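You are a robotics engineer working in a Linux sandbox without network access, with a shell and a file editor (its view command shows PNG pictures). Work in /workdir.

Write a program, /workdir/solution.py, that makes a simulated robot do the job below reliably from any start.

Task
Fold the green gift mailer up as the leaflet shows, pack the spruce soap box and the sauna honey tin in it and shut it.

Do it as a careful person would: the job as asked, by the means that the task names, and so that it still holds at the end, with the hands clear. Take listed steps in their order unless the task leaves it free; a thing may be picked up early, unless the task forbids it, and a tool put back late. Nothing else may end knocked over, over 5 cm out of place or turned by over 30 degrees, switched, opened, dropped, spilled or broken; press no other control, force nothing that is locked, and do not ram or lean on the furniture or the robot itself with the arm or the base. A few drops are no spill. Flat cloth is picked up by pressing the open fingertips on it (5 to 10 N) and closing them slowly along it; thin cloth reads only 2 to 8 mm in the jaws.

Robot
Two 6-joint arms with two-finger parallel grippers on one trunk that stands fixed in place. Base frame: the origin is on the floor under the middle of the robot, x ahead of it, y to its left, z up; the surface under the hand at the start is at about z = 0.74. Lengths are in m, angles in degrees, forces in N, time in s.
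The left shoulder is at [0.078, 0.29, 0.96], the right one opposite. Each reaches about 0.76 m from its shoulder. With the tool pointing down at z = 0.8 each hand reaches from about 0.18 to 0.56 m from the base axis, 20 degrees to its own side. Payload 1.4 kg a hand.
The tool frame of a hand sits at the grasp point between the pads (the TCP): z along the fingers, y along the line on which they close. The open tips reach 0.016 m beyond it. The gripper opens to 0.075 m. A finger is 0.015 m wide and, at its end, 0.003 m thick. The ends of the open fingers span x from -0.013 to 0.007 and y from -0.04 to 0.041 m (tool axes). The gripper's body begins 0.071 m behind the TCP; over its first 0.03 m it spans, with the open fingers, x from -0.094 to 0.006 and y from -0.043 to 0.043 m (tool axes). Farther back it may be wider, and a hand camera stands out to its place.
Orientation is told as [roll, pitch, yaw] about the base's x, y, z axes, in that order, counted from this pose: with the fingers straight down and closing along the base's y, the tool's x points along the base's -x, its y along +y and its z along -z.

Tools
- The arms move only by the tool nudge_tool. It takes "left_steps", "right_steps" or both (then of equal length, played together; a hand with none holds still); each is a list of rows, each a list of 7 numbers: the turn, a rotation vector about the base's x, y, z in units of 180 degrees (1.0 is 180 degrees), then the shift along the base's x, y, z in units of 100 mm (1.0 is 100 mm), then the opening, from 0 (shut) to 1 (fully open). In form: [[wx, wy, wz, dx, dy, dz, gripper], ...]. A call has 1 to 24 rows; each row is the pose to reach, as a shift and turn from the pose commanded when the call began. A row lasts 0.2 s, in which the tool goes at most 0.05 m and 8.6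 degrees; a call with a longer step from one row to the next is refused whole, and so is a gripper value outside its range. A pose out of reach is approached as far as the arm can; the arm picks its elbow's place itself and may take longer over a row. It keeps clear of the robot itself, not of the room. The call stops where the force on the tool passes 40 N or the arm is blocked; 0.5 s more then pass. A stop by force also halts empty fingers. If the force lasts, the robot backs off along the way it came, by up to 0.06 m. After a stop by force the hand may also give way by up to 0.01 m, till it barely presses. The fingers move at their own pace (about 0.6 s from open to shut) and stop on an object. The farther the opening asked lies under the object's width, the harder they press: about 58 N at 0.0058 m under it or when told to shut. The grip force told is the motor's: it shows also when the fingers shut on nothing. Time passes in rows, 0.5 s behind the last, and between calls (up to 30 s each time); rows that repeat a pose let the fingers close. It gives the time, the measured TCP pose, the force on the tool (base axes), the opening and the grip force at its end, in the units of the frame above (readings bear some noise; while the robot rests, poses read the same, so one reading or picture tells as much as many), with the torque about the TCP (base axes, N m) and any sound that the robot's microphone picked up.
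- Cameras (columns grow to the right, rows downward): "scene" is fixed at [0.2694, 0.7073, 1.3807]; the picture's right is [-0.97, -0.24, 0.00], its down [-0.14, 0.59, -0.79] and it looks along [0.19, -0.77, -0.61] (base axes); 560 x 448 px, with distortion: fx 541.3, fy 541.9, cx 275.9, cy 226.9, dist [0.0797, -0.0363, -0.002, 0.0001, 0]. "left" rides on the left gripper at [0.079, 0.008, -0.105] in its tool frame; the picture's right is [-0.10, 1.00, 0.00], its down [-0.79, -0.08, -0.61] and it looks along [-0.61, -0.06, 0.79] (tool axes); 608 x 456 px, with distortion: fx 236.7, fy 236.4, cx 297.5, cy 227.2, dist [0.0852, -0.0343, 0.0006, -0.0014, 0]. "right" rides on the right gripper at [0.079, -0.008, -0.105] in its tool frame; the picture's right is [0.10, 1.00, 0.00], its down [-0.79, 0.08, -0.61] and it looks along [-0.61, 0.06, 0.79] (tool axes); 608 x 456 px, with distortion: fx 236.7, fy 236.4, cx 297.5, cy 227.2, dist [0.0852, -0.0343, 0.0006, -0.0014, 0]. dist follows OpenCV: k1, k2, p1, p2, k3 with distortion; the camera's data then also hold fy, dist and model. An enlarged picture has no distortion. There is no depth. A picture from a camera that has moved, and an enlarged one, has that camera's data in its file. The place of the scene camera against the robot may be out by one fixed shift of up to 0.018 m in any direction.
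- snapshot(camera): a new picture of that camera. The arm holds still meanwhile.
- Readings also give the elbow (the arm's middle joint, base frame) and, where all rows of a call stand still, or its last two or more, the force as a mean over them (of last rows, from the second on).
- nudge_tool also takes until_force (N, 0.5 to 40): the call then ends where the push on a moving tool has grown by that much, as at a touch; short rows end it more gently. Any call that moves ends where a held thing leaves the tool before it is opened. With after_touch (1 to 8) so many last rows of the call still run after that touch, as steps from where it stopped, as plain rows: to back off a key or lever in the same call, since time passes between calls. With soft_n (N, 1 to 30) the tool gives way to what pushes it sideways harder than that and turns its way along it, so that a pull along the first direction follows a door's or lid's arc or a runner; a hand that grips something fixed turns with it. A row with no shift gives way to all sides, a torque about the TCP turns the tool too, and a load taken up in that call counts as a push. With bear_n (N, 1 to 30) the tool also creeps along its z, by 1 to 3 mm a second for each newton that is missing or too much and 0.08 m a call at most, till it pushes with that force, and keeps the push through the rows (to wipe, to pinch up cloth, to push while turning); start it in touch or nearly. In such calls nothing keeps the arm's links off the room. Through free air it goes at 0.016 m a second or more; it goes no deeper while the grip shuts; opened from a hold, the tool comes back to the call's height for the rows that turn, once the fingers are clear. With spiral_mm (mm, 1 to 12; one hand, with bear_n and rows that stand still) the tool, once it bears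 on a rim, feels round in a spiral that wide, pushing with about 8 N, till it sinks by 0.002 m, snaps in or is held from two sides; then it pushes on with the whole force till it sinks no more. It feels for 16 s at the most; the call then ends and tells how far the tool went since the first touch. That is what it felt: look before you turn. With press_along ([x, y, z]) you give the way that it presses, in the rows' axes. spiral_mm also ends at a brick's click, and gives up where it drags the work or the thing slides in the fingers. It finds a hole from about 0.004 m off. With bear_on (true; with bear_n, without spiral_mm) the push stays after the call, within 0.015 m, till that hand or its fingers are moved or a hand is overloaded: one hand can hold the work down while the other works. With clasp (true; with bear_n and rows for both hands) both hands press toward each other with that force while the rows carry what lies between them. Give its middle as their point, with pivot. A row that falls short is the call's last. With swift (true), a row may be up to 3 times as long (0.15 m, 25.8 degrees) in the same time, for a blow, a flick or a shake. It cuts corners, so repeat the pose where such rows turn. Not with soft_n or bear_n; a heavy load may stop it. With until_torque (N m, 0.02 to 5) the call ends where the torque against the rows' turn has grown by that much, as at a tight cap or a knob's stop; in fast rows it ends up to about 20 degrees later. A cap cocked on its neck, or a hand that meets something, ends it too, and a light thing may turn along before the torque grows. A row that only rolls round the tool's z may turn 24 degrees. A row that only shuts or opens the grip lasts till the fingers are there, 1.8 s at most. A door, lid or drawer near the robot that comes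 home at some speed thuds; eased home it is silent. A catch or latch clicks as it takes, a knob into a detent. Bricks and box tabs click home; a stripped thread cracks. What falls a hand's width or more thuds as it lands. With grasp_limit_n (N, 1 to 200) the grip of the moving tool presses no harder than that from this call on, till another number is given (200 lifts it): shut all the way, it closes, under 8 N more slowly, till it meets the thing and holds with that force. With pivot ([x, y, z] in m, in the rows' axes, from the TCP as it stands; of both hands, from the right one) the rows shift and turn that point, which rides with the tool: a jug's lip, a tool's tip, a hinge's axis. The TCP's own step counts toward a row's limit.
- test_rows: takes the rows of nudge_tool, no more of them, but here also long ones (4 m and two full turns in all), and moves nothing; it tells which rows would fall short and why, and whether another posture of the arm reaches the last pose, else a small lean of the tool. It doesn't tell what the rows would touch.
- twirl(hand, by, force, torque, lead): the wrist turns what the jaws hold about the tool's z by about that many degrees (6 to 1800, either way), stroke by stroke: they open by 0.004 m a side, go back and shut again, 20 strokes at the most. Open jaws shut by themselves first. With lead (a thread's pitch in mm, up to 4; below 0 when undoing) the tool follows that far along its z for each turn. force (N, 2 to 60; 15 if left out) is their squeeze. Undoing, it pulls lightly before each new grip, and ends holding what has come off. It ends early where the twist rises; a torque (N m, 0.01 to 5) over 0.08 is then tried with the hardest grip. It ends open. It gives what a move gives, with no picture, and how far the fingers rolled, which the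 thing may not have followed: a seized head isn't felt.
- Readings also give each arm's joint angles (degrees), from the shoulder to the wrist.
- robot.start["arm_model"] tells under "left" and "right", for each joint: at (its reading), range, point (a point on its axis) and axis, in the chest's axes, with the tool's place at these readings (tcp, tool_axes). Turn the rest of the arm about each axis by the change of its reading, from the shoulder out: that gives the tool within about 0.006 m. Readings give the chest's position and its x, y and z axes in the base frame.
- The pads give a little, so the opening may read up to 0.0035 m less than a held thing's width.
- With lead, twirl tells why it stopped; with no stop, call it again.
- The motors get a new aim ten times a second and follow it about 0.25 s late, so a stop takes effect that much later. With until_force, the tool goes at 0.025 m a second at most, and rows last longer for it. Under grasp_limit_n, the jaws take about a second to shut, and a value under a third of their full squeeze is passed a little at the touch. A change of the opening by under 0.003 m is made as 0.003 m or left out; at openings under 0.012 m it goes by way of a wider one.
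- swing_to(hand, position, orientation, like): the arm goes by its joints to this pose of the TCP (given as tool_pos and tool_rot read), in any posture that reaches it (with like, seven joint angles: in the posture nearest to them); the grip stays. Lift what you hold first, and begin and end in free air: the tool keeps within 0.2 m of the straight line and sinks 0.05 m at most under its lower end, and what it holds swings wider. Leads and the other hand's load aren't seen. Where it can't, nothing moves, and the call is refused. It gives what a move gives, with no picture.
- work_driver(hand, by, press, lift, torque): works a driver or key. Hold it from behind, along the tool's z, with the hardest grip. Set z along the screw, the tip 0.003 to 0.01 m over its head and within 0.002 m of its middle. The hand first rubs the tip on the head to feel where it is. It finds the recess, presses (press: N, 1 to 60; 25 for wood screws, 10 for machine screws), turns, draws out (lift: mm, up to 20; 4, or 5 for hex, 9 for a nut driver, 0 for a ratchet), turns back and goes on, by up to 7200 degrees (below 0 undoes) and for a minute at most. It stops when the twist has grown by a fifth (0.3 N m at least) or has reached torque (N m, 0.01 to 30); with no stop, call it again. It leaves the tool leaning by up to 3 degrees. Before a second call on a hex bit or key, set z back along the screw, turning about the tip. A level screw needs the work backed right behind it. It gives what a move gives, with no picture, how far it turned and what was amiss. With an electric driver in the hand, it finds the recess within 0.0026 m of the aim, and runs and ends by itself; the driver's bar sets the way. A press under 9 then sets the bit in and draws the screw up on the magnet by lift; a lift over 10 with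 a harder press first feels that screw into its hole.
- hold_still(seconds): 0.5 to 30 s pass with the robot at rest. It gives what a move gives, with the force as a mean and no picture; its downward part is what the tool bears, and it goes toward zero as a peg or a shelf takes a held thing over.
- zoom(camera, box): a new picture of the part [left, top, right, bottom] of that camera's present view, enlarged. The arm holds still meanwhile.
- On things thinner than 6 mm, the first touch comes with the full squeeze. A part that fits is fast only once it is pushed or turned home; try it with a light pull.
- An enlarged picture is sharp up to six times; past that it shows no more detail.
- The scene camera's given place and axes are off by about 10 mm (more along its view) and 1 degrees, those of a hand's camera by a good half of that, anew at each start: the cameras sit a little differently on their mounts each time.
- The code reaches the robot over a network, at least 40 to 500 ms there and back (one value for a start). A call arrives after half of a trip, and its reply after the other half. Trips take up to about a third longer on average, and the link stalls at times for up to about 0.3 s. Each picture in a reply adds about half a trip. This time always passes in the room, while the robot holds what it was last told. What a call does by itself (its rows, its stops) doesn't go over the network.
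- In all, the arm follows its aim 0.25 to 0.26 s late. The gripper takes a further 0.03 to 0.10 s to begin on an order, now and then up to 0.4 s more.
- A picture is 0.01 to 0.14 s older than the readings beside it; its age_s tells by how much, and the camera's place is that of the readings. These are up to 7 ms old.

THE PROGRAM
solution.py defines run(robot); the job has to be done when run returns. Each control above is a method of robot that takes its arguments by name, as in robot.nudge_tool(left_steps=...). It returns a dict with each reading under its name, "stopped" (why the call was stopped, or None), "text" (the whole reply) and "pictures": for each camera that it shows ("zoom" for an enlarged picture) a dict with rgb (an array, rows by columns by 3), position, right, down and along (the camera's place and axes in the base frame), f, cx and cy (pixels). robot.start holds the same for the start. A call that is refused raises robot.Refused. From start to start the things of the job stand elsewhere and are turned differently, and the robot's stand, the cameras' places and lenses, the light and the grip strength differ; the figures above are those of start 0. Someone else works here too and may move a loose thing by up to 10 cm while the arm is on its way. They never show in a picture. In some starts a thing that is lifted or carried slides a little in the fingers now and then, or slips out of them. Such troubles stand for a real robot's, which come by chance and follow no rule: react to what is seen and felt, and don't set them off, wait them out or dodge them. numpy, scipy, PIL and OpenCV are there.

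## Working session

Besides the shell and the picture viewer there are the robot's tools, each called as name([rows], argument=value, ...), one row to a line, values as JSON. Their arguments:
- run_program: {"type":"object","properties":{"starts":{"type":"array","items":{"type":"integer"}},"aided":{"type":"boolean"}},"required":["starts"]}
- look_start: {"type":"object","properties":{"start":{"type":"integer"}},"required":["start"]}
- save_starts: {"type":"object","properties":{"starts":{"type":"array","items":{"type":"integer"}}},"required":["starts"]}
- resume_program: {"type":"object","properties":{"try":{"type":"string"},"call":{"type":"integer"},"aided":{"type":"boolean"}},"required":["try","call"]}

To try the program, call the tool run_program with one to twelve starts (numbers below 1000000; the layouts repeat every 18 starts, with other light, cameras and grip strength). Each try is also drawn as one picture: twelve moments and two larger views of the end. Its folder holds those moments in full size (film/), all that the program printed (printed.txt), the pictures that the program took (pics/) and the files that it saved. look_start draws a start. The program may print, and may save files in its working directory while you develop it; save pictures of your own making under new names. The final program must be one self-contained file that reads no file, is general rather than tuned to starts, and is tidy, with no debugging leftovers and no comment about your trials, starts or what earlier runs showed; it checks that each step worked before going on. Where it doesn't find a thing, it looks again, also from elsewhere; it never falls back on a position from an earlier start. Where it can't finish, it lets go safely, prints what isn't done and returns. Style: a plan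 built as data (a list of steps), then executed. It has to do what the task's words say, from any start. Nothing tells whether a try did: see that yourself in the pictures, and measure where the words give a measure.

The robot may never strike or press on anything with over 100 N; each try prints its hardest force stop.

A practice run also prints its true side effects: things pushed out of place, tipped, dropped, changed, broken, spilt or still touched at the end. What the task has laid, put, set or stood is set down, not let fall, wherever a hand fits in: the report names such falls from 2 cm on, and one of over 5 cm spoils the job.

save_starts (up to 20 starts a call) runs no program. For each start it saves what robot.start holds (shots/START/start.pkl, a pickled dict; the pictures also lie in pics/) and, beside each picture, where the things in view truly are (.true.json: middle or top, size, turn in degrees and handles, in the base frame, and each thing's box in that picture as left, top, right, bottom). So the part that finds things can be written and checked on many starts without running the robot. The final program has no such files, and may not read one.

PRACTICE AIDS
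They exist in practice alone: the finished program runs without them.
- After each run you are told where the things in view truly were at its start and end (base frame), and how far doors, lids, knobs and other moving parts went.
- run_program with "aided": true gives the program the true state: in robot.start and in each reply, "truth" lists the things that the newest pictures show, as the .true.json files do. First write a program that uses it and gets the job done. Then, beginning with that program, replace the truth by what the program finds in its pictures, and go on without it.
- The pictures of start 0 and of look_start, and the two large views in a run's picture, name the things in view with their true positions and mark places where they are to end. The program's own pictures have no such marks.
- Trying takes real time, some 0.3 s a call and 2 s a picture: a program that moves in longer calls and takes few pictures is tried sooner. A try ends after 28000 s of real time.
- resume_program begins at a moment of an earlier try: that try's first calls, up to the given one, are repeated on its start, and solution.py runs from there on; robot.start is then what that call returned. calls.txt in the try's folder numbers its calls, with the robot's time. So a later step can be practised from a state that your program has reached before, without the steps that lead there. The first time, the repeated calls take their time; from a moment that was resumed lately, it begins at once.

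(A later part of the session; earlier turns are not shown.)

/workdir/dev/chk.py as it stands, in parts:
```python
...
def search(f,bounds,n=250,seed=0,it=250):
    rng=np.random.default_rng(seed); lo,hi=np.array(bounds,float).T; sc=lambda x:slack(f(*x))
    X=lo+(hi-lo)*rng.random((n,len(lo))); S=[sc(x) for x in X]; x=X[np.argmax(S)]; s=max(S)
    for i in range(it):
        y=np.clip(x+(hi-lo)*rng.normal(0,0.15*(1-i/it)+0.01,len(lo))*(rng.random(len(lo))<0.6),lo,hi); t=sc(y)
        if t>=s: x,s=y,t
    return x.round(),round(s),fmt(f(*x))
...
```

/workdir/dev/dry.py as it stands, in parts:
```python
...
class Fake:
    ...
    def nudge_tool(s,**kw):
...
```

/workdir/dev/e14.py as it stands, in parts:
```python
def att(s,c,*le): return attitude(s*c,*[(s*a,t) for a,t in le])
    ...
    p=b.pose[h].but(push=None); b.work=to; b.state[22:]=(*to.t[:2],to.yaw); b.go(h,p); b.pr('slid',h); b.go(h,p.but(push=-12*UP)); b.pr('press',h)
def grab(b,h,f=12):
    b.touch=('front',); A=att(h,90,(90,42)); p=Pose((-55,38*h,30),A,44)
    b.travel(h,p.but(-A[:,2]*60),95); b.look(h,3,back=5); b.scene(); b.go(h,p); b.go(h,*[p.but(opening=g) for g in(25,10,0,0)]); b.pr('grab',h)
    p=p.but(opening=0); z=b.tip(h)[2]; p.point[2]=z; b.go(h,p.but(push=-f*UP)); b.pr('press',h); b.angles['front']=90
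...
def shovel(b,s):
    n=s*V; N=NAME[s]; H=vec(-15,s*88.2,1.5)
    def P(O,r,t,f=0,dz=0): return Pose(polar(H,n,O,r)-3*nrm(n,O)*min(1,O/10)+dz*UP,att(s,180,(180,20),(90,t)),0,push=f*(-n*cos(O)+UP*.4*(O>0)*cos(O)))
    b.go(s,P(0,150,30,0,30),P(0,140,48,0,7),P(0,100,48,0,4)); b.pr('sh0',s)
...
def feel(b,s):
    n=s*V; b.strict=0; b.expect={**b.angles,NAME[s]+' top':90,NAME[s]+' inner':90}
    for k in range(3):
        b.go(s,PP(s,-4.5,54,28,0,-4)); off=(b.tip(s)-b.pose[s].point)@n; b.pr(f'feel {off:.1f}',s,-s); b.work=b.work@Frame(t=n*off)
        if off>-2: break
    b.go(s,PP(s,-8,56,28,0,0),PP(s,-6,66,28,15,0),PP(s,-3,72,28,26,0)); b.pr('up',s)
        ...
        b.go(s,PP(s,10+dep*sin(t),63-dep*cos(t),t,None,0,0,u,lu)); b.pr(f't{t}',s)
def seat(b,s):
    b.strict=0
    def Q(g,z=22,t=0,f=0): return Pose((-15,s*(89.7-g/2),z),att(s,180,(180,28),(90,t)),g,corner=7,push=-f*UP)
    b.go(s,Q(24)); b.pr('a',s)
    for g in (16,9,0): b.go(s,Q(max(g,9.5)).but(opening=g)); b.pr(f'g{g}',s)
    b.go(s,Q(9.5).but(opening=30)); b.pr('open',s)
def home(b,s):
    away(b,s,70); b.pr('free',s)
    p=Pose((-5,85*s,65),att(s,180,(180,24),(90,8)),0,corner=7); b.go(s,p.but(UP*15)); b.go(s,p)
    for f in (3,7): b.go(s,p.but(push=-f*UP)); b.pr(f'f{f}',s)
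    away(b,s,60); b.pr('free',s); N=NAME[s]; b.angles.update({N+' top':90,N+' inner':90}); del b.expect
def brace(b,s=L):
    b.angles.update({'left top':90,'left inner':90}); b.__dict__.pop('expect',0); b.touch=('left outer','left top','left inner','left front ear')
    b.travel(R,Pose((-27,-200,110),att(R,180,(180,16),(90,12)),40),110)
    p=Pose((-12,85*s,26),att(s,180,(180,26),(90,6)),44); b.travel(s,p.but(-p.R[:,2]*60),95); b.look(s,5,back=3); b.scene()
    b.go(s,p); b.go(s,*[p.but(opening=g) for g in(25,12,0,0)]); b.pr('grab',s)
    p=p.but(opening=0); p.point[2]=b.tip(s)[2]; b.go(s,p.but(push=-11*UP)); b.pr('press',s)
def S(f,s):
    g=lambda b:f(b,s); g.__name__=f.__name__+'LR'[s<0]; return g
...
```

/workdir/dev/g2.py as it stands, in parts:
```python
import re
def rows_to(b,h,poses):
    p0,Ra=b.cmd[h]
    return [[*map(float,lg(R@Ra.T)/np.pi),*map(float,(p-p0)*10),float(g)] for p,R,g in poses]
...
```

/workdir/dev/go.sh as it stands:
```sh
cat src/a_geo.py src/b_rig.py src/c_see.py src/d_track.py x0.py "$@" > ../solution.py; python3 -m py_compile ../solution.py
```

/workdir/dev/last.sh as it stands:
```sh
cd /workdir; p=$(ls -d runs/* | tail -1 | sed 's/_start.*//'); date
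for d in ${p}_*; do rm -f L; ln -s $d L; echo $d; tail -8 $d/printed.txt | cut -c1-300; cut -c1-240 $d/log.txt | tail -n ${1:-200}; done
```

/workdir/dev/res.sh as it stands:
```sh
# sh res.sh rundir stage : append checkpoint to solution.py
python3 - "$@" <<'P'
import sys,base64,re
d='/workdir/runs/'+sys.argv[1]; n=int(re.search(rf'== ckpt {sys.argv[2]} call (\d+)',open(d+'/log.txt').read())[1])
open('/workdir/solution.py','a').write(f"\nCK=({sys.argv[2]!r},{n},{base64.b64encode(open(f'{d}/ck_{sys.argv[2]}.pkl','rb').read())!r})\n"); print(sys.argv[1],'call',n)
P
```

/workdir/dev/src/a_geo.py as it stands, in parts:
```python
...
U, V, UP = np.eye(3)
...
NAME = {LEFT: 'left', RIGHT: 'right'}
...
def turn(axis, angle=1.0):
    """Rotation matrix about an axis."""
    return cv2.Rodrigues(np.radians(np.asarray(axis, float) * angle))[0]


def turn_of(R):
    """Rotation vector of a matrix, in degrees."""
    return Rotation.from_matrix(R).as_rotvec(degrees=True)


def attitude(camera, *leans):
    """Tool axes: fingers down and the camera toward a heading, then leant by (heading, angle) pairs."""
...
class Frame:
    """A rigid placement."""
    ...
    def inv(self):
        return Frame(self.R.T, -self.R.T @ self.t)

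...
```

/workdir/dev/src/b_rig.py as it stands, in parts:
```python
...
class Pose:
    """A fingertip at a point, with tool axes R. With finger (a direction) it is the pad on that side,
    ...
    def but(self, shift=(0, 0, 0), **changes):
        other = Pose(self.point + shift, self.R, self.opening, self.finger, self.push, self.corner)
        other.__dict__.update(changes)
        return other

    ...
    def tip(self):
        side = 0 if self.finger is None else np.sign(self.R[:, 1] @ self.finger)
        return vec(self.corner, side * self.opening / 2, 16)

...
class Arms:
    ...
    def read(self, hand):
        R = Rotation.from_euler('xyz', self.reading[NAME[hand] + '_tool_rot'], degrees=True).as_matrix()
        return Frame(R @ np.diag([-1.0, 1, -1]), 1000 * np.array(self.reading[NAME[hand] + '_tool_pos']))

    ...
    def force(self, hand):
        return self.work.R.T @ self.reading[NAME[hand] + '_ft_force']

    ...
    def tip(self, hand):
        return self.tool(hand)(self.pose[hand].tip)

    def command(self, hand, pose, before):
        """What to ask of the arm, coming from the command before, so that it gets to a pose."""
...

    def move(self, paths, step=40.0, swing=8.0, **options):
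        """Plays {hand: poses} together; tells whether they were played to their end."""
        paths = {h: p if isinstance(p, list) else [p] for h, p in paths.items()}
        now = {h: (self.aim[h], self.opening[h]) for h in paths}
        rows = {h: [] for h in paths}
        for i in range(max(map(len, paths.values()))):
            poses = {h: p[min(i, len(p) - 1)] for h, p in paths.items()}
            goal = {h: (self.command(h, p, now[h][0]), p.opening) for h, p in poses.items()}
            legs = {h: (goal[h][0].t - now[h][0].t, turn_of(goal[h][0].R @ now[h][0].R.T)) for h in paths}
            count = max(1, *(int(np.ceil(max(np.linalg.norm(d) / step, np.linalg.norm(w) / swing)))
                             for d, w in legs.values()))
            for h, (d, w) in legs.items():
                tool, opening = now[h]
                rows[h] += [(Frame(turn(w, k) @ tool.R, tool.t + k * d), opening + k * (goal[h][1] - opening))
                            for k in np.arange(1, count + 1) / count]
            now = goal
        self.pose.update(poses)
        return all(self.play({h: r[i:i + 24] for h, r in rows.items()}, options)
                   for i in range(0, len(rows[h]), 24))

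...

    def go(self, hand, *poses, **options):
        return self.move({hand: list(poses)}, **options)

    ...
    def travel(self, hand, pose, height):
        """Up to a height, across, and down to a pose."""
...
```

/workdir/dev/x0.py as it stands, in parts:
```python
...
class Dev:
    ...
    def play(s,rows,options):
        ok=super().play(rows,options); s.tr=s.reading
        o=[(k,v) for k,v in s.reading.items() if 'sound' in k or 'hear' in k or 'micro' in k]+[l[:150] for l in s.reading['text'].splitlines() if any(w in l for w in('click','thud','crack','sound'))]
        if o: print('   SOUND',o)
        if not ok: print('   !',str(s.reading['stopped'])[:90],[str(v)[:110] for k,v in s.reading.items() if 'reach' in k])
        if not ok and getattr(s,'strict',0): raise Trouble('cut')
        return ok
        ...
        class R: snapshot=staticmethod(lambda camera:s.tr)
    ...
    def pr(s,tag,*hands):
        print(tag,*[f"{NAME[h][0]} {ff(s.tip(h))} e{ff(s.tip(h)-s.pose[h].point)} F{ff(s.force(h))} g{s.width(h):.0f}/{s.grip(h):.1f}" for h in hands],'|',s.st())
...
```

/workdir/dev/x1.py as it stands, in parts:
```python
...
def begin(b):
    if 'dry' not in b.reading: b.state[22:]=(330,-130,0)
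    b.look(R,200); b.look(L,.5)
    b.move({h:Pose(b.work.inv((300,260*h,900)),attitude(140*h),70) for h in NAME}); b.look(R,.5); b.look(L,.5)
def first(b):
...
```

```bash
cd /workdir/dev; sh last.sh | sed 's/l[a-z]*=[0-9]* //g'
```

```text
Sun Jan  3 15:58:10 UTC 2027
runs/057_start13
   look21 l 0.95 d-4,-11,0 B=88 | B=88 F=89 rfe=85 M5,6,0 y0 t0
grab l -10,84,27 e2,-1,1 F-2,1,2 g9/60.0 | B=88 F=89 rfe=85 M-2,-5,10 y-2 t6
press l -13,84,24 e-1,-1,-3 F-7,2,18 g8/59.7 | B=88 F=89 rfe=85 M-1,-4,9 y-1 t6
== ckpt brace call 175 t=222.5
   look22 r 0.63 d-20,2,1 | B=88 F=89 rbe=80 rfe=85 M-1,-4,9 y-1 t6
catch r -16,-173,15 e11,45,18 F2,-2,-1 g40/0.0 | B=88 F=89 rbe=80 rfe=85 ri=-2 ro=-9 rt=-3 M0,0,9 y0 t6
a14 r -13,-166,35 e14,50,20 F-0,1,-3 g40/0.1 | B=88 F=89 rbe=80 rfe=85 ri=-2 ro=-2 rt=-2 M0,0,9 y0 t6
a62 r -14,-147,76 e13,35,18 F-0,-1,-2 g40/0.0 | B=88 F=89 rbe=80 rfe=85 ri=-2 ro=-2 rt=-2 M0,0,9 y0 t6
back r -13,-211,39 e14,20,16 F-3,-0,2 g40/0.0 | B=88 F=89 rbe=80 rfe=85 ri=-2 ro=-2 rt=-2 M0,0,9 y0 t6
   look23 r 0.66 d17,2,-1 rt=2 ro=1 | B=88 F=89 rbe=80 rfe=85 ri=-2 ro=-2 rt=-2 M0,0,9 y0 t6
catch r -18,-171,15 e9,46,18 F-0,-1,0 g40/0.1 | B=88 F=89 rbe=80 rfe=85 ri=-2 ro=-8 rt=-3 M0,0,9 y0 t6
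a17 r -16,-166,35 e11,48,21 F0,-1,-3 g40/0.0 | B=88 F=89 rbe=80 rfe=85 ri=-2 ro=-2 rt=-2 M0,0,9 y0 t6
a62 r -16,-146,73 e11,36,20 F-1,-1,-2 g40/0.0 | B=88 F=89 rbe=80 rfe=85 ri=-2 ro=-2 rt=-2 M0,0,9 y0 t6
back r -15,-206,34 e12,24,15 F0,-0,2 g40/0.1 | B=88 F=89 rbe=80 rfe=85 ri=-2 ro=-2 rt=-2 M0,0,9 y0 t6
   look24 r 0.58 d6,3,-0 rt=13 ro=2 | B=88 F=89 rbe=80 rfe=85 ri=-2 ro=-2 rt=-2 M0,0,9 y0 t6
== ckpt kneeR call 192 t=240.3
sh0 r -5,-166,23 e10,22,18 F1,-1,1 g0/45.8 | B=88 F=89 rbe=80 rfe=85 ri=-2 ro=-4 rt=-2 M1,0,9 y0 t6
sh1 r -8,-121,25 e7,30,24 F-0,-1,-0 g0/46.2 | B=88 F=89 rbe=80 rfe=85 ro=-2 M1,0,9 y0 t6
sh2 r -7,-113,48 e8,29,24 F2,0,-2 g0/46.1 | B=88 F=89 rbe=80 rfe=85 ro=-2 M1,0,9 y0 t6
sh3 r -5,-66,74 e10,25,19 F-1,-1,-2 g0/46.0 l -12,86,23 e-0,1,-3 F-1,0,16 g8/60.3 | B=88 F=89 rbe=80 rfe=85 ro=-2 M1,0,9 y0 t6
== ckpt shovelR call 196 t=248.3
feel -35.4 r -20,-57,79 e8,35,25 F2,0,-2 g0/45.8 l -12,86,23 e-0,1,-3 F-1,1,17 g8/59.8 | B=88 F=89 rbe=80 rfe=85 ro=-2 M1,0,9 y0 t6
feel -35.6 r -23,-57,79 e5,36,25 F-3,-0,1 g0/45.8 l -12,51,23 e-0,-34,-3 F-2,-0,17 g8/59.8 | B=88 F=89 rbe=80 rfe=85 ro=-2 M1,0,9 y0 t6
feel -36.7 r -21,-56,80 e7,37,26 F-1,-1,1 g0/46.2 l -12,15,23 e-0,-70,-3 F-1,0,16 g8/59.4 | B=88 F=89 rbe=80 rfe=85 ro=-2 M1,0,9 y0 t6
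up r -20,-67,88 e8,25,16 F0,0,-2 g26/0.0 | B=88 F=89 rbe=80 rfe=85 ro=-2 M1,0,9 y0 t6
== ckpt feelR call 200 t=252.2
press72 r -20,-53,98 e8,36,26 F-2,-3,0 g34/0.0 | B=88 F=89 rbe=80 rfe=85 ro=-2 M1,0,9 y0 t6
press71 r -21,-47,97 e7,38,26 F-2,-2,1 g34/0.1 | B=88 F=89 rbe=80 rfe=85 ro=-2 M1,-1,9 y0 t6
press68 r -19,-45,90 e9,35,22 F-3,-2,1 g34/0.0 | B=88 F=89 rbe=80 rfe=85 ro=-2 M1,-1,9 y0 t6
press63 r -17,-50,79 e11,27,16 F-1,-1,2 g34/0.1 | B=88 F=89 rbe=80 rfe=85 ro=-2 M1,-1,9 y0 t6
press58 r -18,-57,68 e10,18,10 F0,1,2 g34/0.0 | B=88 F=89 rbe=80 rfe=85 ro=-2 M1,-1,9 y0 t6
press53 r -17,-48,64 e11,20,11 F-2,-3,1 g34/0.0 | B=88 F=89 rbe=80 rfe=85 ro=-2 M1,-1,9 y0 t6
   ! None ['row 1 (row 1: the arm would meet the other arm; short by 0.004 m and 0.0 degrees)']
press46 r -16,-44,61 e12,18,15 F-1,-4,3 g34/0.1 | B=88 F=89 rbe=80 rfe=85 ro=-2 M1,-1,9 y0 t6
t25 r -17,-60,39 e5,5,3 F-2,-2,1 g27/0.0 | B=88 F=89 rbe=80 rfe=85 ro=-2 M1,-1,9 y0 t6
   ! None ['row 2 (row 2: the arm would meet the other arm; short by 0.004 m and 5.0 degrees)']
t18 r -17,-61,36 e1,6,7 F-2,-3,1 g24/0.0 | B=88 F=89 rbe=80 rfe=85 ro=-2 M1,-1,9 y0 t6
   ! None ['row 1 (row 1: the arm would meet the other arm; short by 0.007 m and 8.0 degrees)']
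t10 r -17,-64,34 e-2,8,11 F-2,-2,2 g21/0.1 | B=88 F=89 rbe=80 rfe=85 ro=-2 M1,-1,9 y0 t6
== ckpt rollR call 210 t=262.9
   ! None ['row 1 (row 1: the arm would meet the other arm; short by 0.002 m and 6.0 degrees)']
a r -17,-72,31 e-2,6,9 F-2,-2,1 g21/0.0 | B=88 F=89 rbe=80 rfe=85 ro=-2 M1,-1,9 y0 t6
   ! None ['row 1 (row 1: the arm would meet the other arm; short by 0.003 m and 6.0 degrees)']
g16 r -17,-72,31 e-2,10,9 F-2,-2,1 g21/0.1 | B=88 F=89 rbe=80 rfe=85 ro=-2 M1,-1,9 y0 t6
   ! None ['row 1 (row 1: the arm would meet the other arm; short by 0.004 m and 6.0 degrees)']
g9 r -17,-72,31 e-2,13,9 F-2,-3,0 g14/0.1 | B=88 F=89 rbe=80 rfe=85 ro=-2 M1,-1,9 y0 t6
   ! None ['row 1 (row 1: the arm would meet the other arm; short by 0.003 m and 6.0 degrees)']
g0 r -16,-73,31 e-1,12,9 F1,1,-1 g7/0.1 | B=88 F=89 rbe=80 rfe=85 ro=-2 M1,-1,9 y0 t6
   ! None ['row 1 (row 1: the arm would meet the other arm; short by 0.003 m and 6.0 degrees)']
open r -16,-73,31 e-1,12,9 F0,1,0 g7/0.0 | B=88 F=89 rbe=80 rfe=85 ro=-2 M1,-1,9 y0 t6
== ckpt seatR call 215 t=268.0
   ! None ['row 1 (row 1: the arm would meet the other arm; short by 0.003 m and 6.0 degrees)']
free r -16,-73,30 e32,12,-53 F1,1,-1 g30/0.1 | B=88 F=89 rbe=80 rfe=85 ro=-2 M1,-1,9 y0 t6
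   ! None ['row 1 (row 1: the arm would meet the other arm; short by 0.014 m and 4.0 degrees)']
   ! None ['row 1 (row 1: the arm would meet the other arm; short by 0.02 m and 8.0 degrees)']
   ! None ['row 1 (row 1: the arm would meet the other arm; short by 0.014 m and 5.0 degrees)']
f3 r -17,-74,32 e-12,11,-33 F3,2,-2 g0/43.7 | B=88 F=89 rbe=80 rfe=85 ro=-2 M1,-1,9 y0 t6
   ! None ['row 1 (row 1: the arm would meet the other arm; short by 0.012 m and 6.0 degrees)']
f7 r -17,-74,32 e-12,11,-33 F2,2,-3 g0/44.0 | B=88 F=89 rbe=80 rfe=85 ro=-2 M1,-1,9 y0 t6
   ! None ['row 1 (row 1: the arm would meet the other arm; short by 0.021 m and 8.0 degrees)']
free r -17,-74,32 e12,19,-87 F2,1,-3 g0/43.9 | B=88 F=89 rbe=80 rfe=85 ro=-2 M1,-1,9 y0 t6
== ckpt homeR call 221 t=274.1
```

```bash
cd /workdir/dev; python3 - <<'P'
s=open('e14.py').read()
i=s.index('    p=Pose((-12,85*s,26)'); j=s.index('def S(f')
s=s[:i]+'''    grab(b,s,12,32)
'''+s[j:]
s=s.replace("def grab(b,h,f=12):","def grab(b,h,f=12,v=38):").replace("p=Pose((-55,38*h,30),A,44)","p=Pose((-55,v*h,30),A,44)")
s=s.replace("b.strict=0; b.expect={**b.angles,NAME[s]+' top'","b.expect={**b.angles,NAME[s]+' top'").replace("    b.strict=0\n","")
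s=s.replace("b.travel(R,Pose((-27,-200,110)","b.strict=1; b.travel(R,Pose((-27,-200,110)")
s=s.replace("p=Pose((-5,85*s,65),att(s,180,(180,24),(90,8))","p=Pose((-12,85*s,65),att(s,180,(180,30),(90,8))")
s=s.replace("att(s,180,(180,20),(90,t)),0,push=f*","att(s,180,(180,20-.25*max(0,r-90)),(90,t)),0,push=f*")
open('e14.py','w').write(s)
s=open('x0.py').read()
s=s.replace("if not ok and getattr(s,'strict',0):","if not ok and getattr(s,'strict',0) and 'held thing' not in str(s.reading['stopped']):")
open('x0.py','w').write(s)
P
sh go.sh x1.py e14.py; python3 dry.py 362 -135 -16 | sed -n '/^brace/,$p' | sed 's/cL:front=-*[0-9]//g' | grep =;  sh res.sh 056_start13 homeL
```

```text
brace brace:852 cR:front=-1
brace brace:853>grab:808 cL:left inner=7  cL:left top=7
shovelR shovel:826  cR:right front ear=-1
feelR feel:831  cR:right front ear=5
feelR feel:833  cR:right front ear=8
rollR roll:837  cR:right front ear=6 cR:right wing=8
rollR roll:839  cR:right inner=-0
seatR seat:842  cR:right outer=1
seatR seat:843  cR:right top=-1 cR:right outer=2
seatR seat:844  cR:right inner=9
homeR home:846>away:736  cR:right inner=9
056_start13 call 167
```

resume_program(try="056_start13", call=167, aided=true)

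```text
start 13: the program ran to its end; ended at 268 s after 49 calls; force stops 1, the hardest at 46 N; side effects: gift box front is still touched; picture: runs/058_start13/film.png
truly, at the start (base frame, m): green gift mailer middle [0.351, -0.133, 0.741], turned -106.0 degrees; spruce soap box middle [0.27, 0.183, 0.753], turned -91.0 degrees; green gift mailer inside top [0.355, -0.134, 0.743], turned -106.0 degrees; sauna honey tin middle [0.363, 0.175, 0.753], turned -101.0 degrees; green gift mailer front wall middle [0.27, -0.11, 0.741], turned to 0.0 degrees (shut 90.0, open 0.0); green gift mailer left front ear middle [0.3, -0.006, 0.741], turned to -0.0 degrees (shut 90.0, open 0.0); green gift mailer left outer wall middle [0.383, -0.018, 0.741], turned to -0.0 degrees (shut 90.0, open 0.0); green gift mailer back wall middle [0.432, -0.156, 0.741], turned to -0.0 degrees (shut 90.0, open 0.0); green gift mailer right front ear middle [0.241, -0.215, 0.741], turned to -0.0 degrees (shut 90.0, open 0.0); green gift mailer right outer wall middle [0.318, -0.247, 0.741], turned to -0.0 degrees (shut 90.0, open 0.0); green gift mailer left wall top middle [0.392, 0.014, 0.741], turned to 0.0 degrees (shut 90.0, open 0.0); green gift mailer left back ear middle [0.46, -0.051, 0.741], turned to 0.0 degrees (shut 90.0, open 0.0); small order tray middle [0.315, 0.179, 0.745], turned -95.0 degrees; green gift mailer right wall top middle [0.309, -0.28, 0.741], turned to 0.0 degrees (shut 90.0, open 0.0); green gift mailer right back ear middle [0.401, -0.26, 0.741], turned to 0.0 degrees (shut 90.0, open 0.0); green gift mailer left inner wall middle [0.401, 0.046, 0.741], turned to 0.0 degrees (shut 90.0, open 0.0)
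truly, at the end (base frame, m): green gift mailer middle [0.4, -0.132, 0.741], turned -103.0 degrees; spruce soap box middle [0.27, 0.183, 0.753], turned -91.0 degrees; green gift mailer inside top [0.404, -0.133, 0.743], turned -103.0 degrees; green gift mailer front wall middle [0.348, -0.12, 0.772], turned to 91.3 degrees (shut 90.0, open 0.0); green gift mailer left outer wall middle [0.42, -0.045, 0.772], turned to 89.6 degrees (shut 90.0, open 0.0); green gift mailer left wall top middle [0.419, -0.049, 0.802], turned to 92.8 degrees (shut 90.0, open 0.0); green gift mailer back wall middle [0.453, -0.144, 0.772], turned to 88.4 degrees (shut 90.0, open 0.0); green gift mailer right front ear middle [0.351, -0.21, 0.77], turned to 84.7 degrees (shut 90.0, open 0.0); green gift mailer lid middle [0.455, -0.145, 0.855], turned to -0.2 degrees (shut 90.0, open 0.0); green gift mailer right back ear middle [0.41, -0.226, 0.771], turned to 79.6 degrees (shut 90.0, open 0.0); green gift mailer right outer wall middle [0.373, -0.248, 0.742], turned to 0.1 degrees (shut 90.0, open 0.0); green gift mailer right lid wing middle [0.433, -0.241, 0.855], turned to 0.4 degrees (shut 90.0, open 0.0); green gift mailer left lid wing middle [0.478, -0.048, 0.855], turned to -0.8 degrees (shut 90.0, open 0.0); green gift mailer right wall top middle [0.365, -0.281, 0.742], turned to -0.1 degrees (shut 90.0, open 0.0); green gift mailer tuck flap middle [0.458, -0.145, 0.934], turned to 0.9 degrees (shut 90.0, open 0.0); green gift mailer right inner wall middle [0.358, -0.313, 0.742], turned to 0.2 degrees (shut 90.0, open 0.0)
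truly, parts that move: green gift mailer front wall turns from 90 (shut) to 0 (open) degrees: 0 at the start, 0 to 91.3 on the way, 91.3 at the end; green gift mailer left front ear turns from 90 (shut) to 0 (open) degrees: -0 at the start, -0 to 89.5 on the way, 89.5 at the end; green gift mailer left outer wall turns from 90 (shut) to 0 (open) degrees: -0 at the start, -0 to 89.6 on the way, 89.6 at the end; green gift mailer back wall turns from 90 (shut) to 0 (open) degrees: -0 at the start, -0 to 88.4 on the way, 88.4 at the end; green gift mailer right front ear turns from 90 (shut) to 0 (open) degrees: -0 at the start, -0 to 84.7 on the way, 84.7 at the end; green gift mailer right outer wall turns from 90 (shut) to 0 (open) degrees: -0 at the start, -0 to 0.4 on the way, 0.1 at the end; green gift mailer left wall top turns from 90 (shut) to 0 (open) degrees: 0 at the start, 0 to 92.8 on the way, 92.8 at the end; green gift mailer left back ear turns from 90 (shut) to 0 (open) degrees: 0 at the start, 0 to 89.5 on the way, 89.5 at the end
```

```bash
cd /workdir/dev; sh last.sh | sed 's/l[a-z]*=[0-9]* //g'
```

```text
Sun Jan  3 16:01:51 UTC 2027
runs/058_start13
   look21 l 0.86 d-7,-10,-1 B=90 | F=89 rfe=85 M5,6,0 y0 t0
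grab l -57,34,28 e-2,2,-2 F-3,3,2 g2/60.0 | B=88 F=90 rfe=85 M-2,-0,1 y0 t0
press l -61,38,20 e-6,6,-8 F-3,3,28 g2/59.7 | B=88 F=90 rfe=85 M-2,-0,1 y0 t0
== ckpt brace call 175 t=224.0
   look22 r 0.92 d7,-0,-0 | B=88 F=91 rbe=80 rfe=85 M-2,-0,1 y0 t0
catch r -18,-171,16 e9,47,19 F1,-0,1 g40/0.1 | B=88 F=91 rbe=80 rfe=85
a14 r -16,-166,36 e11,50,21 F0,-1,-3 g40/0.1 | B=88 F=91 rbe=80 rfe=85
a62 r -16,-147,76 e11,36,19 F0,-0,-3 g40/0.0 | B=88 F=91 rbe=80 rfe=85
back r -16,-208,39 e11,23,16 F-1,0,2 g40/0.1 | B=88 F=91 rbe=80 rfe=85
   look23 r 0.96 d0,-0,0 rt=2 ro=-1 | B=88 F=91 rbe=80 rfe=85
catch r -19,-169,17 e8,48,20 F-2,-1,1 g40/0.0 | B=88 F=91 rbe=80 rfe=85
a15 r -16,-165,37 e11,50,22 F1,-1,-2 g40/0.0 | B=88 F=91 rbe=80 rfe=85
a62 r -14,-146,75 e13,37,19 F-0,-2,-1 g40/0.1 | B=88 F=91 rbe=80 rfe=85
back r -16,-208,36 e11,23,15 F-0,1,2 g40/0.0 | B=88 F=91 rbe=80 rfe=85
   look24 r 1.01 d-0,1,-0 rt=3 ro=-2 | B=88 F=91 rbe=80 rfe=85
catch r -18,-170,16 e9,47,19 F-3,-1,0 g40/0.1 | B=88 F=91 rbe=80 rfe=85
a15 r -16,-167,35 e11,48,21 F0,-0,-2 g40/0.1 | B=88 F=91 rbe=80 rfe=85
a62 r -16,-147,75 e11,36,19 F1,-1,-2 g40/0.1 | B=88 F=91 rbe=80 rfe=85
back r -17,-209,37 e10,22,15 F-0,1,2 g40/0.0 | B=88 F=91 rbe=80 rfe=85
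   look25 r 0.93 d0,-0,-0 rt=3 ro=-2 | B=88 F=91 rbe=80 rfe=85
== ckpt kneeR call 199 t=249.0
sh0 r -15,-163,19 e0,25,14 F1,0,-3 g0/45.6 | B=88 F=91 rbe=80 rfe=85
sh1 r -7,-121,26 e8,30,25 F-1,-1,3 g0/46.2 | B=88 F=91 rbe=80 rfe=85
sh2 r -8,-112,47 e7,29,23 F0,0,-3 g0/45.9 | B=88 F=91 rbe=80 rfe=85
sh3 r -5,-66,75 e10,25,20 F1,0,-3 g0/46.2 l -57,35,21 e-2,3,-7 F-2,3,26 g2/60.2 | B=88 F=91 rbe=80 rfe=85
== ckpt shovelR call 203 t=256.8
feel -34.7 r -20,-58,77 e8,35,23 F2,1,-2 g0/45.7 l -57,35,21 e-2,3,-7 F-2,4,27 g2/59.8 | B=88 F=91 rbe=80 rfe=85
feel -36.1 r -21,-57,77 e7,36,23 F-2,-1,2 g0/46.3 l -57,1,21 e-2,-31,-7 F-2,4,27 g2/59.8 | B=88 F=91 rbe=80 rfe=85
feel -35.7 r -21,-57,76 e7,36,22 F-3,-2,2 g0/46.1 l -57,-35,21 e-2,-67,-7 F-2,3,26 g2/59.7 | B=88 F=91 rbe=80 rfe=85
up r -22,-89,72 e6,2,0 F0,-8,-6 g25/0.0 | B=88 F=91 rbe=80 rfe=85 M0,2,1 y0 t0
== ckpt feelR call 207 t=260.7
press72 r -23,-88,73 e5,-0,1 F-1,-15,-4 g33/0.1 | B=88 F=91 rbe=80 rfe=85 M0,2,1 y0 t0
press71 r -24,-86,72 e4,-1,1 F-4,-30,10 g32/0.1 | B=88 F=91 rbe=80 rfe=85 M1,2,1 y1 t0
press68 r -25,-84,65 e3,-4,-3 F-1,-24,5 g32/0.1 | B=88 F=91 rbe=80 rfe=85 M1,3,0 y1 t0
press63 r -25,-84,58 e3,-7,-5 F-1,-17,6 g33/0.0 | B=88 F=91 rbe=80 rfe=85 M1,3,0 y1 t0
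press58 r -24,-83,53 e4,-8,-5 F-0,-14,5 g33/0.0 | B=88 F=91 rbe=80 rfe=85 M1,3,0 y1 t0
press53 r -23,-79,46 e5,-11,-7 F-2,-17,0 g33/0.1 | B=88 F=91 rbe=80 rfe=85 M1,3,0 y1 t0
press46 r -22,-75,39 e6,-13,-7 F-6,-21,4 g33/0.1 | B=88 F=91 rbe=80 rfe=85 M1,3,0 y1 t0
   ! stopped in row 1 (right hand): the force on the tool passed its limit at 46 N (the reading []
TROUBLE cut
```

```bash
cd /workdir/dev; python3 - <<'P'
s=open('src/b_rig.py').read()
i=s.index('    def move(self'); j=s.index('    def go(self')
s=s[:i]+'''    def move(self, paths, step=40.0, swing=8.0, carrying=False, **options):
        """Plays {hand: poses} together; tells whether they were played to their end. Card that slides out
        of the jaws stops a call too: unless the hand is carrying, the rest is then played on."""
        count = max(map(len, paths.values()))
        goals = {}
        for hand, poses in paths.items():
            goals[hand], before = [], self.aim[hand]
            for pose in poses:
                before = self.command(hand, pose, before)
                goals[hand].append((before, pose.opening))
            goals[hand] += goals[hand][-1:] * (count - len(poses))
            self.pose[hand] = poses[-1]
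        held = {hand: [(self.aim[hand], self.opening[hand])] * count for hand in NAME}
        done = stops = 0
        while done < count:
            rows = self.rows({hand: path[done:] for hand, path in goals.items()}, step, swing)[:24]
            if self.play(rows, options):
                done += sum(ends for _, ends in rows)
                continue
            stops += 1
            slid = re.search(r'row (\\d+).*held thing', self.reading['stopped'] or '')
            if carrying or not slid or stops > 4:
                return False
            done += sum(ends for _, ends in rows[:int(slid[1]) - 1])
            goals = {**held, **goals}
        return True

    def rows(self, goals, step, swing):
        """Short rows from the present commands through goals, each with whether it ends at one."""
        rows, now = [], {hand: (self.aim[hand], self.opening[hand]) for hand in goals}
        for goal in (dict(zip(goals, at_once)) for at_once in zip(*goals.values())):
            legs = {h: (goal[h][0].t - now[h][0].t, turn_of(goal[h][0].R @ now[h][0].R.T)) for h in goal}
            count = max(1, *(int(np.ceil(max(np.linalg.norm(d) / step, np.linalg.norm(w) / swing)))
                             for d, w in legs.values()))
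            for k in np.arange(1, count + 1) / count:
                rows.append(({h: (Frame(turn(w, k) @ now[h][0].R, now[h][0].t + k * d),
                                  now[h][1] + k * (goal[h][1] - now[h][1])) for h, (d, w) in legs.items()}, k == 1))
            now = goal
        return rows

    def play(self, rows, options):
        steps = {NAME[h] + '_steps': [[*map(float, turn_of(row[h][0].R @ self.aim[h].R.T) / 180),
                                       *map(float, (row[h][0].t - self.aim[h].t) / 100),
                                       float(np.clip(row[h][1] / 75, 0, 1))] for row, _ in rows]
                 for h in rows[0][0]}
        self.reading = self.robot.nudge_tool(**steps, **options)
        for hand, (tool, opening) in rows[-1][0].items():
            self.aim[hand], self.opening[hand] = tool, opening
        short = any('reach' in key for key in self.reading)
        for hand in NAME if self.reading['stopped'] else rows[0][0] if short else ():
            self.aim[hand] = self.read(hand)
            self.adrift.add(hand)
        return not (self.reading['stopped'] or short)

'''+s[j:]
open('src/b_rig.py','w').write(s)
s=open('src/a_geo.py').read()
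open('src/a_geo.py','w').write('import re\n\n'+s)
s=open('x0.py').read()
s=s.replace("str(s.reading['stopped'])[:90]","str(s.reading['stopped'])[:170]")
open('x0.py','w').write(s)
s=open('x1.py').read()
s=s.replace("b.move({h:Pose(b.work.inv((300,260*h,900)),attitude(140*h),70) for h in NAME})","b.move({h:[Pose(b.work.inv((300,260*h,900)),attitude(140*h),70)] for h in NAME})")
open('x1.py','w').write(s)
s=open('e14.py').read()
s=s.replace("b.strict=1; b.travel(R,Pose((-27,-200,110)","b.strict=1; b.aim[R]=b.read(R); b.adrift.add(R); b.travel(R,Pose((-27,-200,110)")
open('e14.py','w').write(s)
P
sh go.sh x1.py e14.py; python3 dry.py 362 -135 -16 | tail -1;  sh res.sh 056_start13 homeL
```

```text
time 235
056_start13 call 167
```

resume_program(try="056_start13", call=167, aided=true)

```text
start 13: the program ran to its end; ended at 269 s after 49 calls; force stops 0; side effects: gift box front is still touched; picture: runs/059_start13/film.png
truly, at the start (base frame, m): green gift mailer middle [0.351, -0.133, 0.741], turned -106.0 degrees; spruce soap box middle [0.27, 0.183, 0.753], turned -91.0 degrees; green gift mailer inside top [0.355, -0.134, 0.743], turned -106.0 degrees; sauna honey tin middle [0.363, 0.175, 0.753], turned -101.0 degrees; green gift mailer front wall middle [0.27, -0.11, 0.741], turned to 0.0 degrees (shut 90.0, open 0.0); green gift mailer left front ear middle [0.3, -0.006, 0.741], turned to -0.0 degrees (shut 90.0, open 0.0); green gift mailer left outer wall middle [0.383, -0.018, 0.741], turned to -0.0 degrees (shut 90.0, open 0.0); green gift mailer back wall middle [0.432, -0.156, 0.741], turned to -0.0 degrees (shut 90.0, open 0.0); green gift mailer right front ear middle [0.241, -0.215, 0.741], turned to -0.0 degrees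 (shut 90.0, open 0.0); green gift mailer right outer wall middle [0.318, -0.247, 0.741], turned to -0.0 degrees (shut 90.0, open 0.0); green gift mailer left wall top middle [0.392, 0.014, 0.741], turned to 0.0 degrees (shut 90.0, open 0.0); green gift mailer left back ear middle [0.46, -0.051, 0.741], turned to 0.0 degrees (shut 90.0, open 0.0); small order tray middle [0.315, 0.179, 0.745], turned -95.0 degrees; green gift mailer right wall top middle [0.309, -0.28, 0.741], turned to 0.0 degrees (shut 90.0, open 0.0); green gift mailer right back ear middle [0.401, -0.26, 0.741], turned to 0.0 degrees (shut 90.0, open 0.0); green gift mailer left inner wall middle [0.401, 0.046, 0.741], turned to 0.0 degrees (shut 90.0, open 0.0)
truly, at the end (base frame, m): green gift mailer middle [0.398, -0.137, 0.742], turned -102.0 degrees; spruce soap box middle [0.27, 0.183, 0.753], turned -91.0 degrees; green gift mailer inside top [0.402, -0.138, 0.743], turned -102.0 degrees; green gift mailer front wall middle [0.345, -0.126, 0.772], turned to 90.5 degrees (shut 90.0, open 0.0); green gift mailer left inner wall middle [0.415, -0.058, 0.772], turned to 86.5 degrees (shut 90.0, open 0.0); green gift mailer left outer wall middle [0.417, -0.051, 0.772], turned to 89.5 degrees (shut 90.0, open 0.0); green gift mailer left wall top middle [0.416, -0.054, 0.802], turned to 92.8 degrees (shut 90.0, open 0.0); green gift mailer right inner wall middle [0.377, -0.23, 0.801], turned to 62.1 degrees (shut 90.0, open 0.0); green gift mailer right wall top middle [0.371, -0.26, 0.792], turned to 56.5 degrees (shut 90.0, open 0.0); green gift mailer right lid wing middle [0.433, -0.247, 0.855], turned to 0.4 degrees (shut 90.0, open 0.0); green gift mailer right front ear middle [0.35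, -0.215, 0.77], turned to 86.9 degrees (shut 90.0, open 0.0); green gift mailer back wall middle [0.452, -0.149, 0.772], turned to 88.3 degrees (shut 90.0, open 0.0); green gift mailer right outer wall middle [0.375, -0.242, 0.765], turned to 50.9 degrees (shut 90.0, open 0.0); green gift mailer right back ear middle [0.41, -0.229, 0.771], turned to 85.1 degrees (shut 90.0, open 0.0); green gift mailer lid middle [0.454, -0.15, 0.855], turned to -0.3 degrees (shut 90.0, open 0.0); green gift mailer left lid wing middle [0.476, -0.053, 0.855], turned to -0.8 degrees (shut 90.0, open 0.0)
truly, parts that move: green gift mailer front wall turns from 90 (shut) to 0 (open) degrees: 0 at the start, 0 to 90.6 on the way, 90.5 at the end; green gift mailer left front ear turns from 90 (shut) to 0 (open) degrees: -0 at the start, -0 to 89.5 on the way, 89.5 at the end; green gift mailer left outer wall turns from 90 (shut) to 0 (open) degrees: -0 at the start, -0 to 89.6 on the way, 89.5 at the end; green gift mailer back wall turns from 90 (shut) to 0 (open) degrees: -0 at the start, -0 to 88.3 on the way, 88.3 at the end; green gift mailer right front ear turns from 90 (shut) to 0 (open) degrees: -0 at the start, -0 to 90.5 on the way, 86.9 at the end; green gift mailer right outer wall turns from 90 (shut) to 0 (open) degrees: -0 at the start, -0 to 90.5 on the way, 50.9 at the end; green gift mailer left wall top turns from 90 (shut) to 0 (open) degrees: 0 at the start, 0 to 92.8 on the way, 92.8 at the end; green gift mailer left back ear turns from 90 (shut) to 0 (open) degrees: 0 at the start, 0 to 89.5 on the way, 89.5 at the end
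```

```bash
cd /workdir/dev; sh last.sh | sed 's/l[a-z]*=[0-9]* //g'
```

```text
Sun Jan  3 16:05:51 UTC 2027
runs/059_start13
   look21 l 0.87 d-6,-10,-1 B=90 | B=88 F=89 M5,6,0 y0 t0
grab l -57,31,28 e-2,-1,-2 F2,1,2 g2/59.9 | B=88 F=90 rfe=85
press l -60,35,21 e-5,3,-6 F-2,2,27 g2/60.4 | B=88 F=90 rfe=85
== ckpt brace call 176 t=224.9
   look22 r 0.93 d6,-0,-0 | B=88 F=90 rbe=80 rfe=85
catch r -35,-223,-2 e-8,-5,1 F-5,-12,30 g41/4.1 | B=88 F=90 rbe=80 rfe=85
a14 r -30,-213,14 e-3,3,-0 F-1,-9,-2 g41/3.6 | B=88 F=90 rbe=80 rfe=85 ri=4 ro=2 rt=4
a62 r -30,-182,57 e-3,1,0 F-0,-3,1 g40/1.8 | B=88 F=90 rbe=80 rfe=85 ri=44 rt=18 M2,1,1 y1 t0
back r -28,-233,21 e-1,-2,-2 F-1,0,1 g40/0.0 | B=88 F=90 rbe=80 rfe=85 ri=18 rt=3 M2,1,1 y1 t0
   look23 r 0.88 d-2,-1,0 rt=24 ro=-1 | B=88 F=90 rbe=80 rfe=85 ri=18 rt=3 M2,1,1 y1 t0
== ckpt kneeR call 186 t=234.6
sh0 r -21,-190,3 e-6,-1,-2 F1,-2,-2 g0/45.4 | B=88 F=90 rbe=80 rfe=85 ri=24 ro=3 rt=7
sh1 r -15,-149,4 e0,2,2 F0,-4,-0 g0/46.0 | B=88 F=90 rbe=80 rfe=85 ri=36 ro=13 rt=13
sh2 r -15,-140,25 e-0,2,1 F2,-2,-2 g0/46.2 | B=88 F=90 rbe=81 rfe=85 ri=20 ro=33 rt=7
sh3 r -15,-93,54 e0,-2,-0 F-1,-1,-2 g0/45.9 l -57,33,22 e-2,1,-6 F-2,3,26 g2/60.3 | B=88 F=90 rbe=89 rfe=89 ri=19 ro=88 rt=5
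== ckpt shovelR call 190 t=242.4
feel -3.2 r -27,-90,57 e1,3,3 F2,-3,-3 g0/45.8 l -57,33,22 e-2,1,-6 F-2,5,27 g2/60.3 | B=88 F=91 rbe=90 rfe=90 ri=19 ro=90 rt=5
feel -1.2 r -29,-92,56 e-1,1,2 F2,-7,4 g0/45.8 l -57,30,22 e-2,-2,-6 F-1,3,25 g2/60.0 | B=88 F=91 rbe=90 rfe=90 ri=19 ro=90 rt=5
up r -26,-97,68 e2,-6,-4 F1,0,-4 g26/0.1 | B=88 F=91 rbe=89 rfe=89 ri=19 ro=88 rt=5
== ckpt feelR call 193 t=245.3
press72 r -28,-91,70 e0,-3,-2 F0,-5,2 g34/0.0 | B=88 F=91 rbe=90 rfe=90 ri=19 ro=90 rt=10
press71 r -28,-86,70 e0,-2,-1 F-2,-10,3 g34/0.1 | B=88 F=91 rbe=90 rfe=90 ri=26 ro=90 rt=27
press68 r -27,-79,69 e1,1,1 F-0,-4,5 g34/0.1 | B=88 F=91 rbe=90 rfe=90 ri=28 ro=90 rt=47
press63 r -27,-75,63 e1,2,0 F-1,-3,6 g34/0.4 | B=88 F=91 rbe=90 rfe=90 ri=33 ro=90 rt=65
press58 r -26,-76,57 e2,-0,-1 F-0,-1,6 g34/1.1 | B=88 F=91 rbe=90 rfe=90 ri=33 ro=90 rt=85
press53 r -26,-68,51 e2,0,-2 F-2,-1,4 g34/0.4 | B=88 F=91 rbe=90 rfe=90 ri=32 ro=90 rt=91
press46 r -26,-63,45 e2,-1,-1 F0,-2,5 g34/0.7 | B=88 F=91 rbe=90 rfe=90 ri=33 ro=90 rt=96
t25 r -25,-69,34 e-3,-3,-2 F-2,-4,10 g25/4.3 | B=88 F=91 rbe=90 rfe=90 ri=55 ro=90 rt=99
   ! stopped in row 1 (right hand): the held thing left the tool; the commanded pose is now the measured one []
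t18 r -22,-70,27 e-4,-2,-2 F1,-2,3 g23/6.9 | B=88 F=90 rbe=90 rfe=90 ri=60 ro=90 rt=99
t10 r -23,-71,23 e-8,0,-0 F-9,-8,21 g22/33.2 | B=88 F=90 rbe=90 rfe=90 ri=60 ro=90 rt=99
== ckpt rollR call 204 t=255.7
a r -19,-79,21 e-4,-2,-1 F-2,-3,0 g24/8.3 | B=88 F=90 rbe=90 rfe=90 ri=63 ro=90 rt=97
   ! stopped in row 1 (right hand): the held thing left the tool; the commanded pose is now the measured one []
g16 r -17,-86,21 e-2,-4,-1 F0,-1,1 g16/0.0 | B=88 F=90 rbe=90 rfe=90 ri=103 ro=90 rt=71
g9 r -17,-88,21 e-2,-3,-1 F2,1,-1 g9/5.1 | B=88 F=90 rbe=90 rfe=90 ri=109 ro=90 rt=71
g0 r -17,-87,21 e-2,-2,-1 F2,0,-0 g8/58.0 | B=88 F=90 rbe=90 rfe=90 ri=110 ro=90 rt=70
open r -17,-88,21 e-2,-3,-1 F2,2,-0 g29/0.0 | B=88 F=90 rbe=90 rfe=90 ri=109 ro=90 rt=70
== ckpt seatR call 210 t=263.3
free r -44,-82,84 e4,3,-0 F1,-2,-0 g29/0.0 | B=88 F=90 rbe=85 rfe=87 ri=62 ro=52 rt=53
f3 r -13,-86,63 e-1,-1,-2 F1,0,2 g0/43.5 | B=88 F=90 rbe=85 rfe=87 ri=63 ro=51 rt=57
f7 r -14,-86,62 e-2,-1,-3 F1,-0,6 g0/43.1 | B=88 F=90 rbe=85 rfe=87 ri=63 ro=51 rt=57
free r -38,-91,119 e4,2,3 F-0,-1,-2 g0/43.1 | B=88 F=90 rbe=85 rfe=87 ri=62 ro=51 rt=56
== ckpt homeR call 216 t=269.2
```

```bash
cd /workdir/dev; python3 - <<'P'
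s=open('e14.py').read()
i=s.index('def seat(b'); j=s.index('def home(b')
s=s[:i]+'''def seat(b,s):
    def Q(g,z=30,t=0,f=0): return Pose((-15,s*(89.7-g/2),z),att(s,180,(180,28),(90,t)),g,corner=7,push=-f*UP)
    b.go(s,Q(26,24)); b.pr('a',s)
    b.go(s,Q(20,27),Q(14,30),Q(9.5).but(opening=0),Q(9.5).but(opening=0),grasp_limit_n=9); b.pr('shut',s)
    b.go(s,Q(9.5).but(opening=0),Q(9.5).but(opening=0)); b.pr('shut',s)
    for f,z in ((5,30),(10,29),(12,26),(12,22),(12,18)):
        b.go(s,Q(9.5,z,0,f).but(opening=0),step=4); b.pr(f'f{f} {z}',s)
        if b.force(s)[2]>27: break
    p=b.pose[s]; p.point[2]=b.tip(s)[2]; b.go(s,p.but(push=-4*UP,opening=30),p.but(push=None,opening=30),grasp_limit_n=200); b.pr('open',s)
'''+s[j:]
open('e14.py','w').write(s)
P
sh go.sh x1.py e14.py; python3 dry.py 362 -135 -16 | tail -1;  sh res.sh 059_start13 rollR
```

```text
time 244
059_start13 call 204
```

resume_program(try="059_start13", call=204, aided=true)

```text
start 13: the program ran to its end; ended at 274 s after 15 calls; force stops 0; side effects: gift box front is still touched; picture: runs/060_start13/film.png
truly, at the start (base frame, m): green gift mailer middle [0.351, -0.133, 0.741], turned -106.0 degrees; spruce soap box middle [0.27, 0.183, 0.753], turned -91.0 degrees; green gift mailer inside top [0.355, -0.134, 0.743], turned -106.0 degrees; sauna honey tin middle [0.363, 0.175, 0.753], turned -101.0 degrees; green gift mailer front wall middle [0.27, -0.11, 0.741], turned to 0.0 degrees (shut 90.0, open 0.0); green gift mailer left front ear middle [0.3, -0.006, 0.741], turned to -0.0 degrees (shut 90.0, open 0.0); green gift mailer left outer wall middle [0.383, -0.018, 0.741], turned to -0.0 degrees (shut 90.0, open 0.0); green gift mailer back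 wall middle [0.432, -0.156, 0.741], turned to -0.0 degrees (shut 90.0, open 0.0); green gift mailer right front ear middle [0.241, -0.215, 0.741], turned to -0.0 degrees (shut 90.0, open 0.0); green gift mailer right outer wall middle [0.318, -0.247, 0.741], turned to -0.0 degrees (shut 90.0, open 0.0); green gift mailer left wall top middle [0.392, 0.014, 0.741], turned to 0.0 degrees (shut 90.0, open 0.0); green gift mailer left back ear middle [0.46, -0.051, 0.741], turned to 0.0 degrees (shut 90.0, open 0.0); small order tray middle [0.315, 0.179, 0.745], turned -95.0 degrees; green gift mailer right wall top middle [0.309, -0.28, 0.741], turned to 0.0 degrees (shut 90.0, open 0.0); green gift mailer right back ear middle [0.401, -0.26, 0.741], turned to 0.0 degrees (shut 90.0, open 0.0); green gift mailer left inner wall middle [0.401, 0.046, 0.741], turned to 0.0 degrees (shut 90.0, open 0.0)
truly, at the end (base frame, m): green gift mailer middle [0.398, -0.138, 0.742], turned -103.0 degrees; spruce soap box middle [0.27, 0.183, 0.753], turned -91.0 degrees; green gift mailer inside top [0.402, -0.139, 0.743], turned -103.0 degrees; green gift mailer front wall middle [0.345, -0.126, 0.772], turned to 90.2 degrees (shut 90.0, open 0.0); green gift mailer left front ear middle [0.387, -0.048, 0.771], turned to 89.5 degrees (shut 90.0, open 0.0); green gift mailer left inner wall middle [0.415, -0.058, 0.772], turned to 86.5 degrees (shut 90.0, open 0.0); green gift mailer left outer wall middle [0.417, -0.051, 0.772], turned to 89.5 degrees (shut 90.0, open 0.0); green gift mailer left wall top middle [0.416, -0.055, 0.802], turned to 92.8 degrees (shut 90.0, open 0.0); green gift mailer right inner wall middle [0.376, -0.237, 0.809], turned to 43.7 degrees (shut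 90.0, open 0.0); green gift mailer right lid wing middle [0.432, -0.247, 0.855], turned to 0.4 degrees (shut 90.0, open 0.0); green gift mailer right wall top middle [0.37, -0.263, 0.791], turned to 56.6 degrees (shut 90.0, open 0.0); green gift mailer right front ear middle [0.349, -0.216, 0.771], turned to 86.4 degrees (shut 90.0, open 0.0); green gift mailer back wall middle [0.451, -0.15, 0.772], turned to 88.5 degrees (shut 90.0, open 0.0); green gift mailer right outer wall middle [0.374, -0.244, 0.765], turned to 48.5 degrees (shut 90.0, open 0.0); green gift mailer right back ear middle [0.409, -0.229, 0.771], turned to 84.9 degrees (shut 90.0, open 0.0); green gift mailer lid middle [0.454, -0.15, 0.855], turned to -0.3 degrees (shut 90.0, open 0.0)
truly, parts that move: green gift mailer front wall turns from 90 (shut) to 0 (open) degrees: 0 at the start, 0 to 91.3 on the way, 90.2 at the end; green gift mailer left front ear turns from 90 (shut) to 0 (open) degrees: -0 at the start, -0 to 89.5 on the way, 89.5 at the end; green gift mailer left outer wall turns from 90 (shut) to 0 (open) degrees: -0 at the start, -0 to 89.6 on the way, 89.5 at the end; green gift mailer back wall turns from 90 (shut) to 0 (open) degrees: -0 at the start, -0 to 88.5 on the way, 88.5 at the end; green gift mailer right front ear turns from 90 (shut) to 0 (open) degrees: -0 at the start, -0 to 90.5 on the way, 86.4 at the end; green gift mailer right outer wall turns from 90 (shut) to 0 (open) degrees: -0 at the start, -0 to 90.5 on the way, 48.5 at the end; green gift mailer left wall top turns from 90 (shut) to 0 (open) degrees: 0 at the start, 0 to 92.8 on the way, 92.8 at the end; green gift mailer left back ear turns from 90 (shut) to 0 (open) degrees: 0 at the start, 0 to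 89.5 on the way, 89.5 at the end
```

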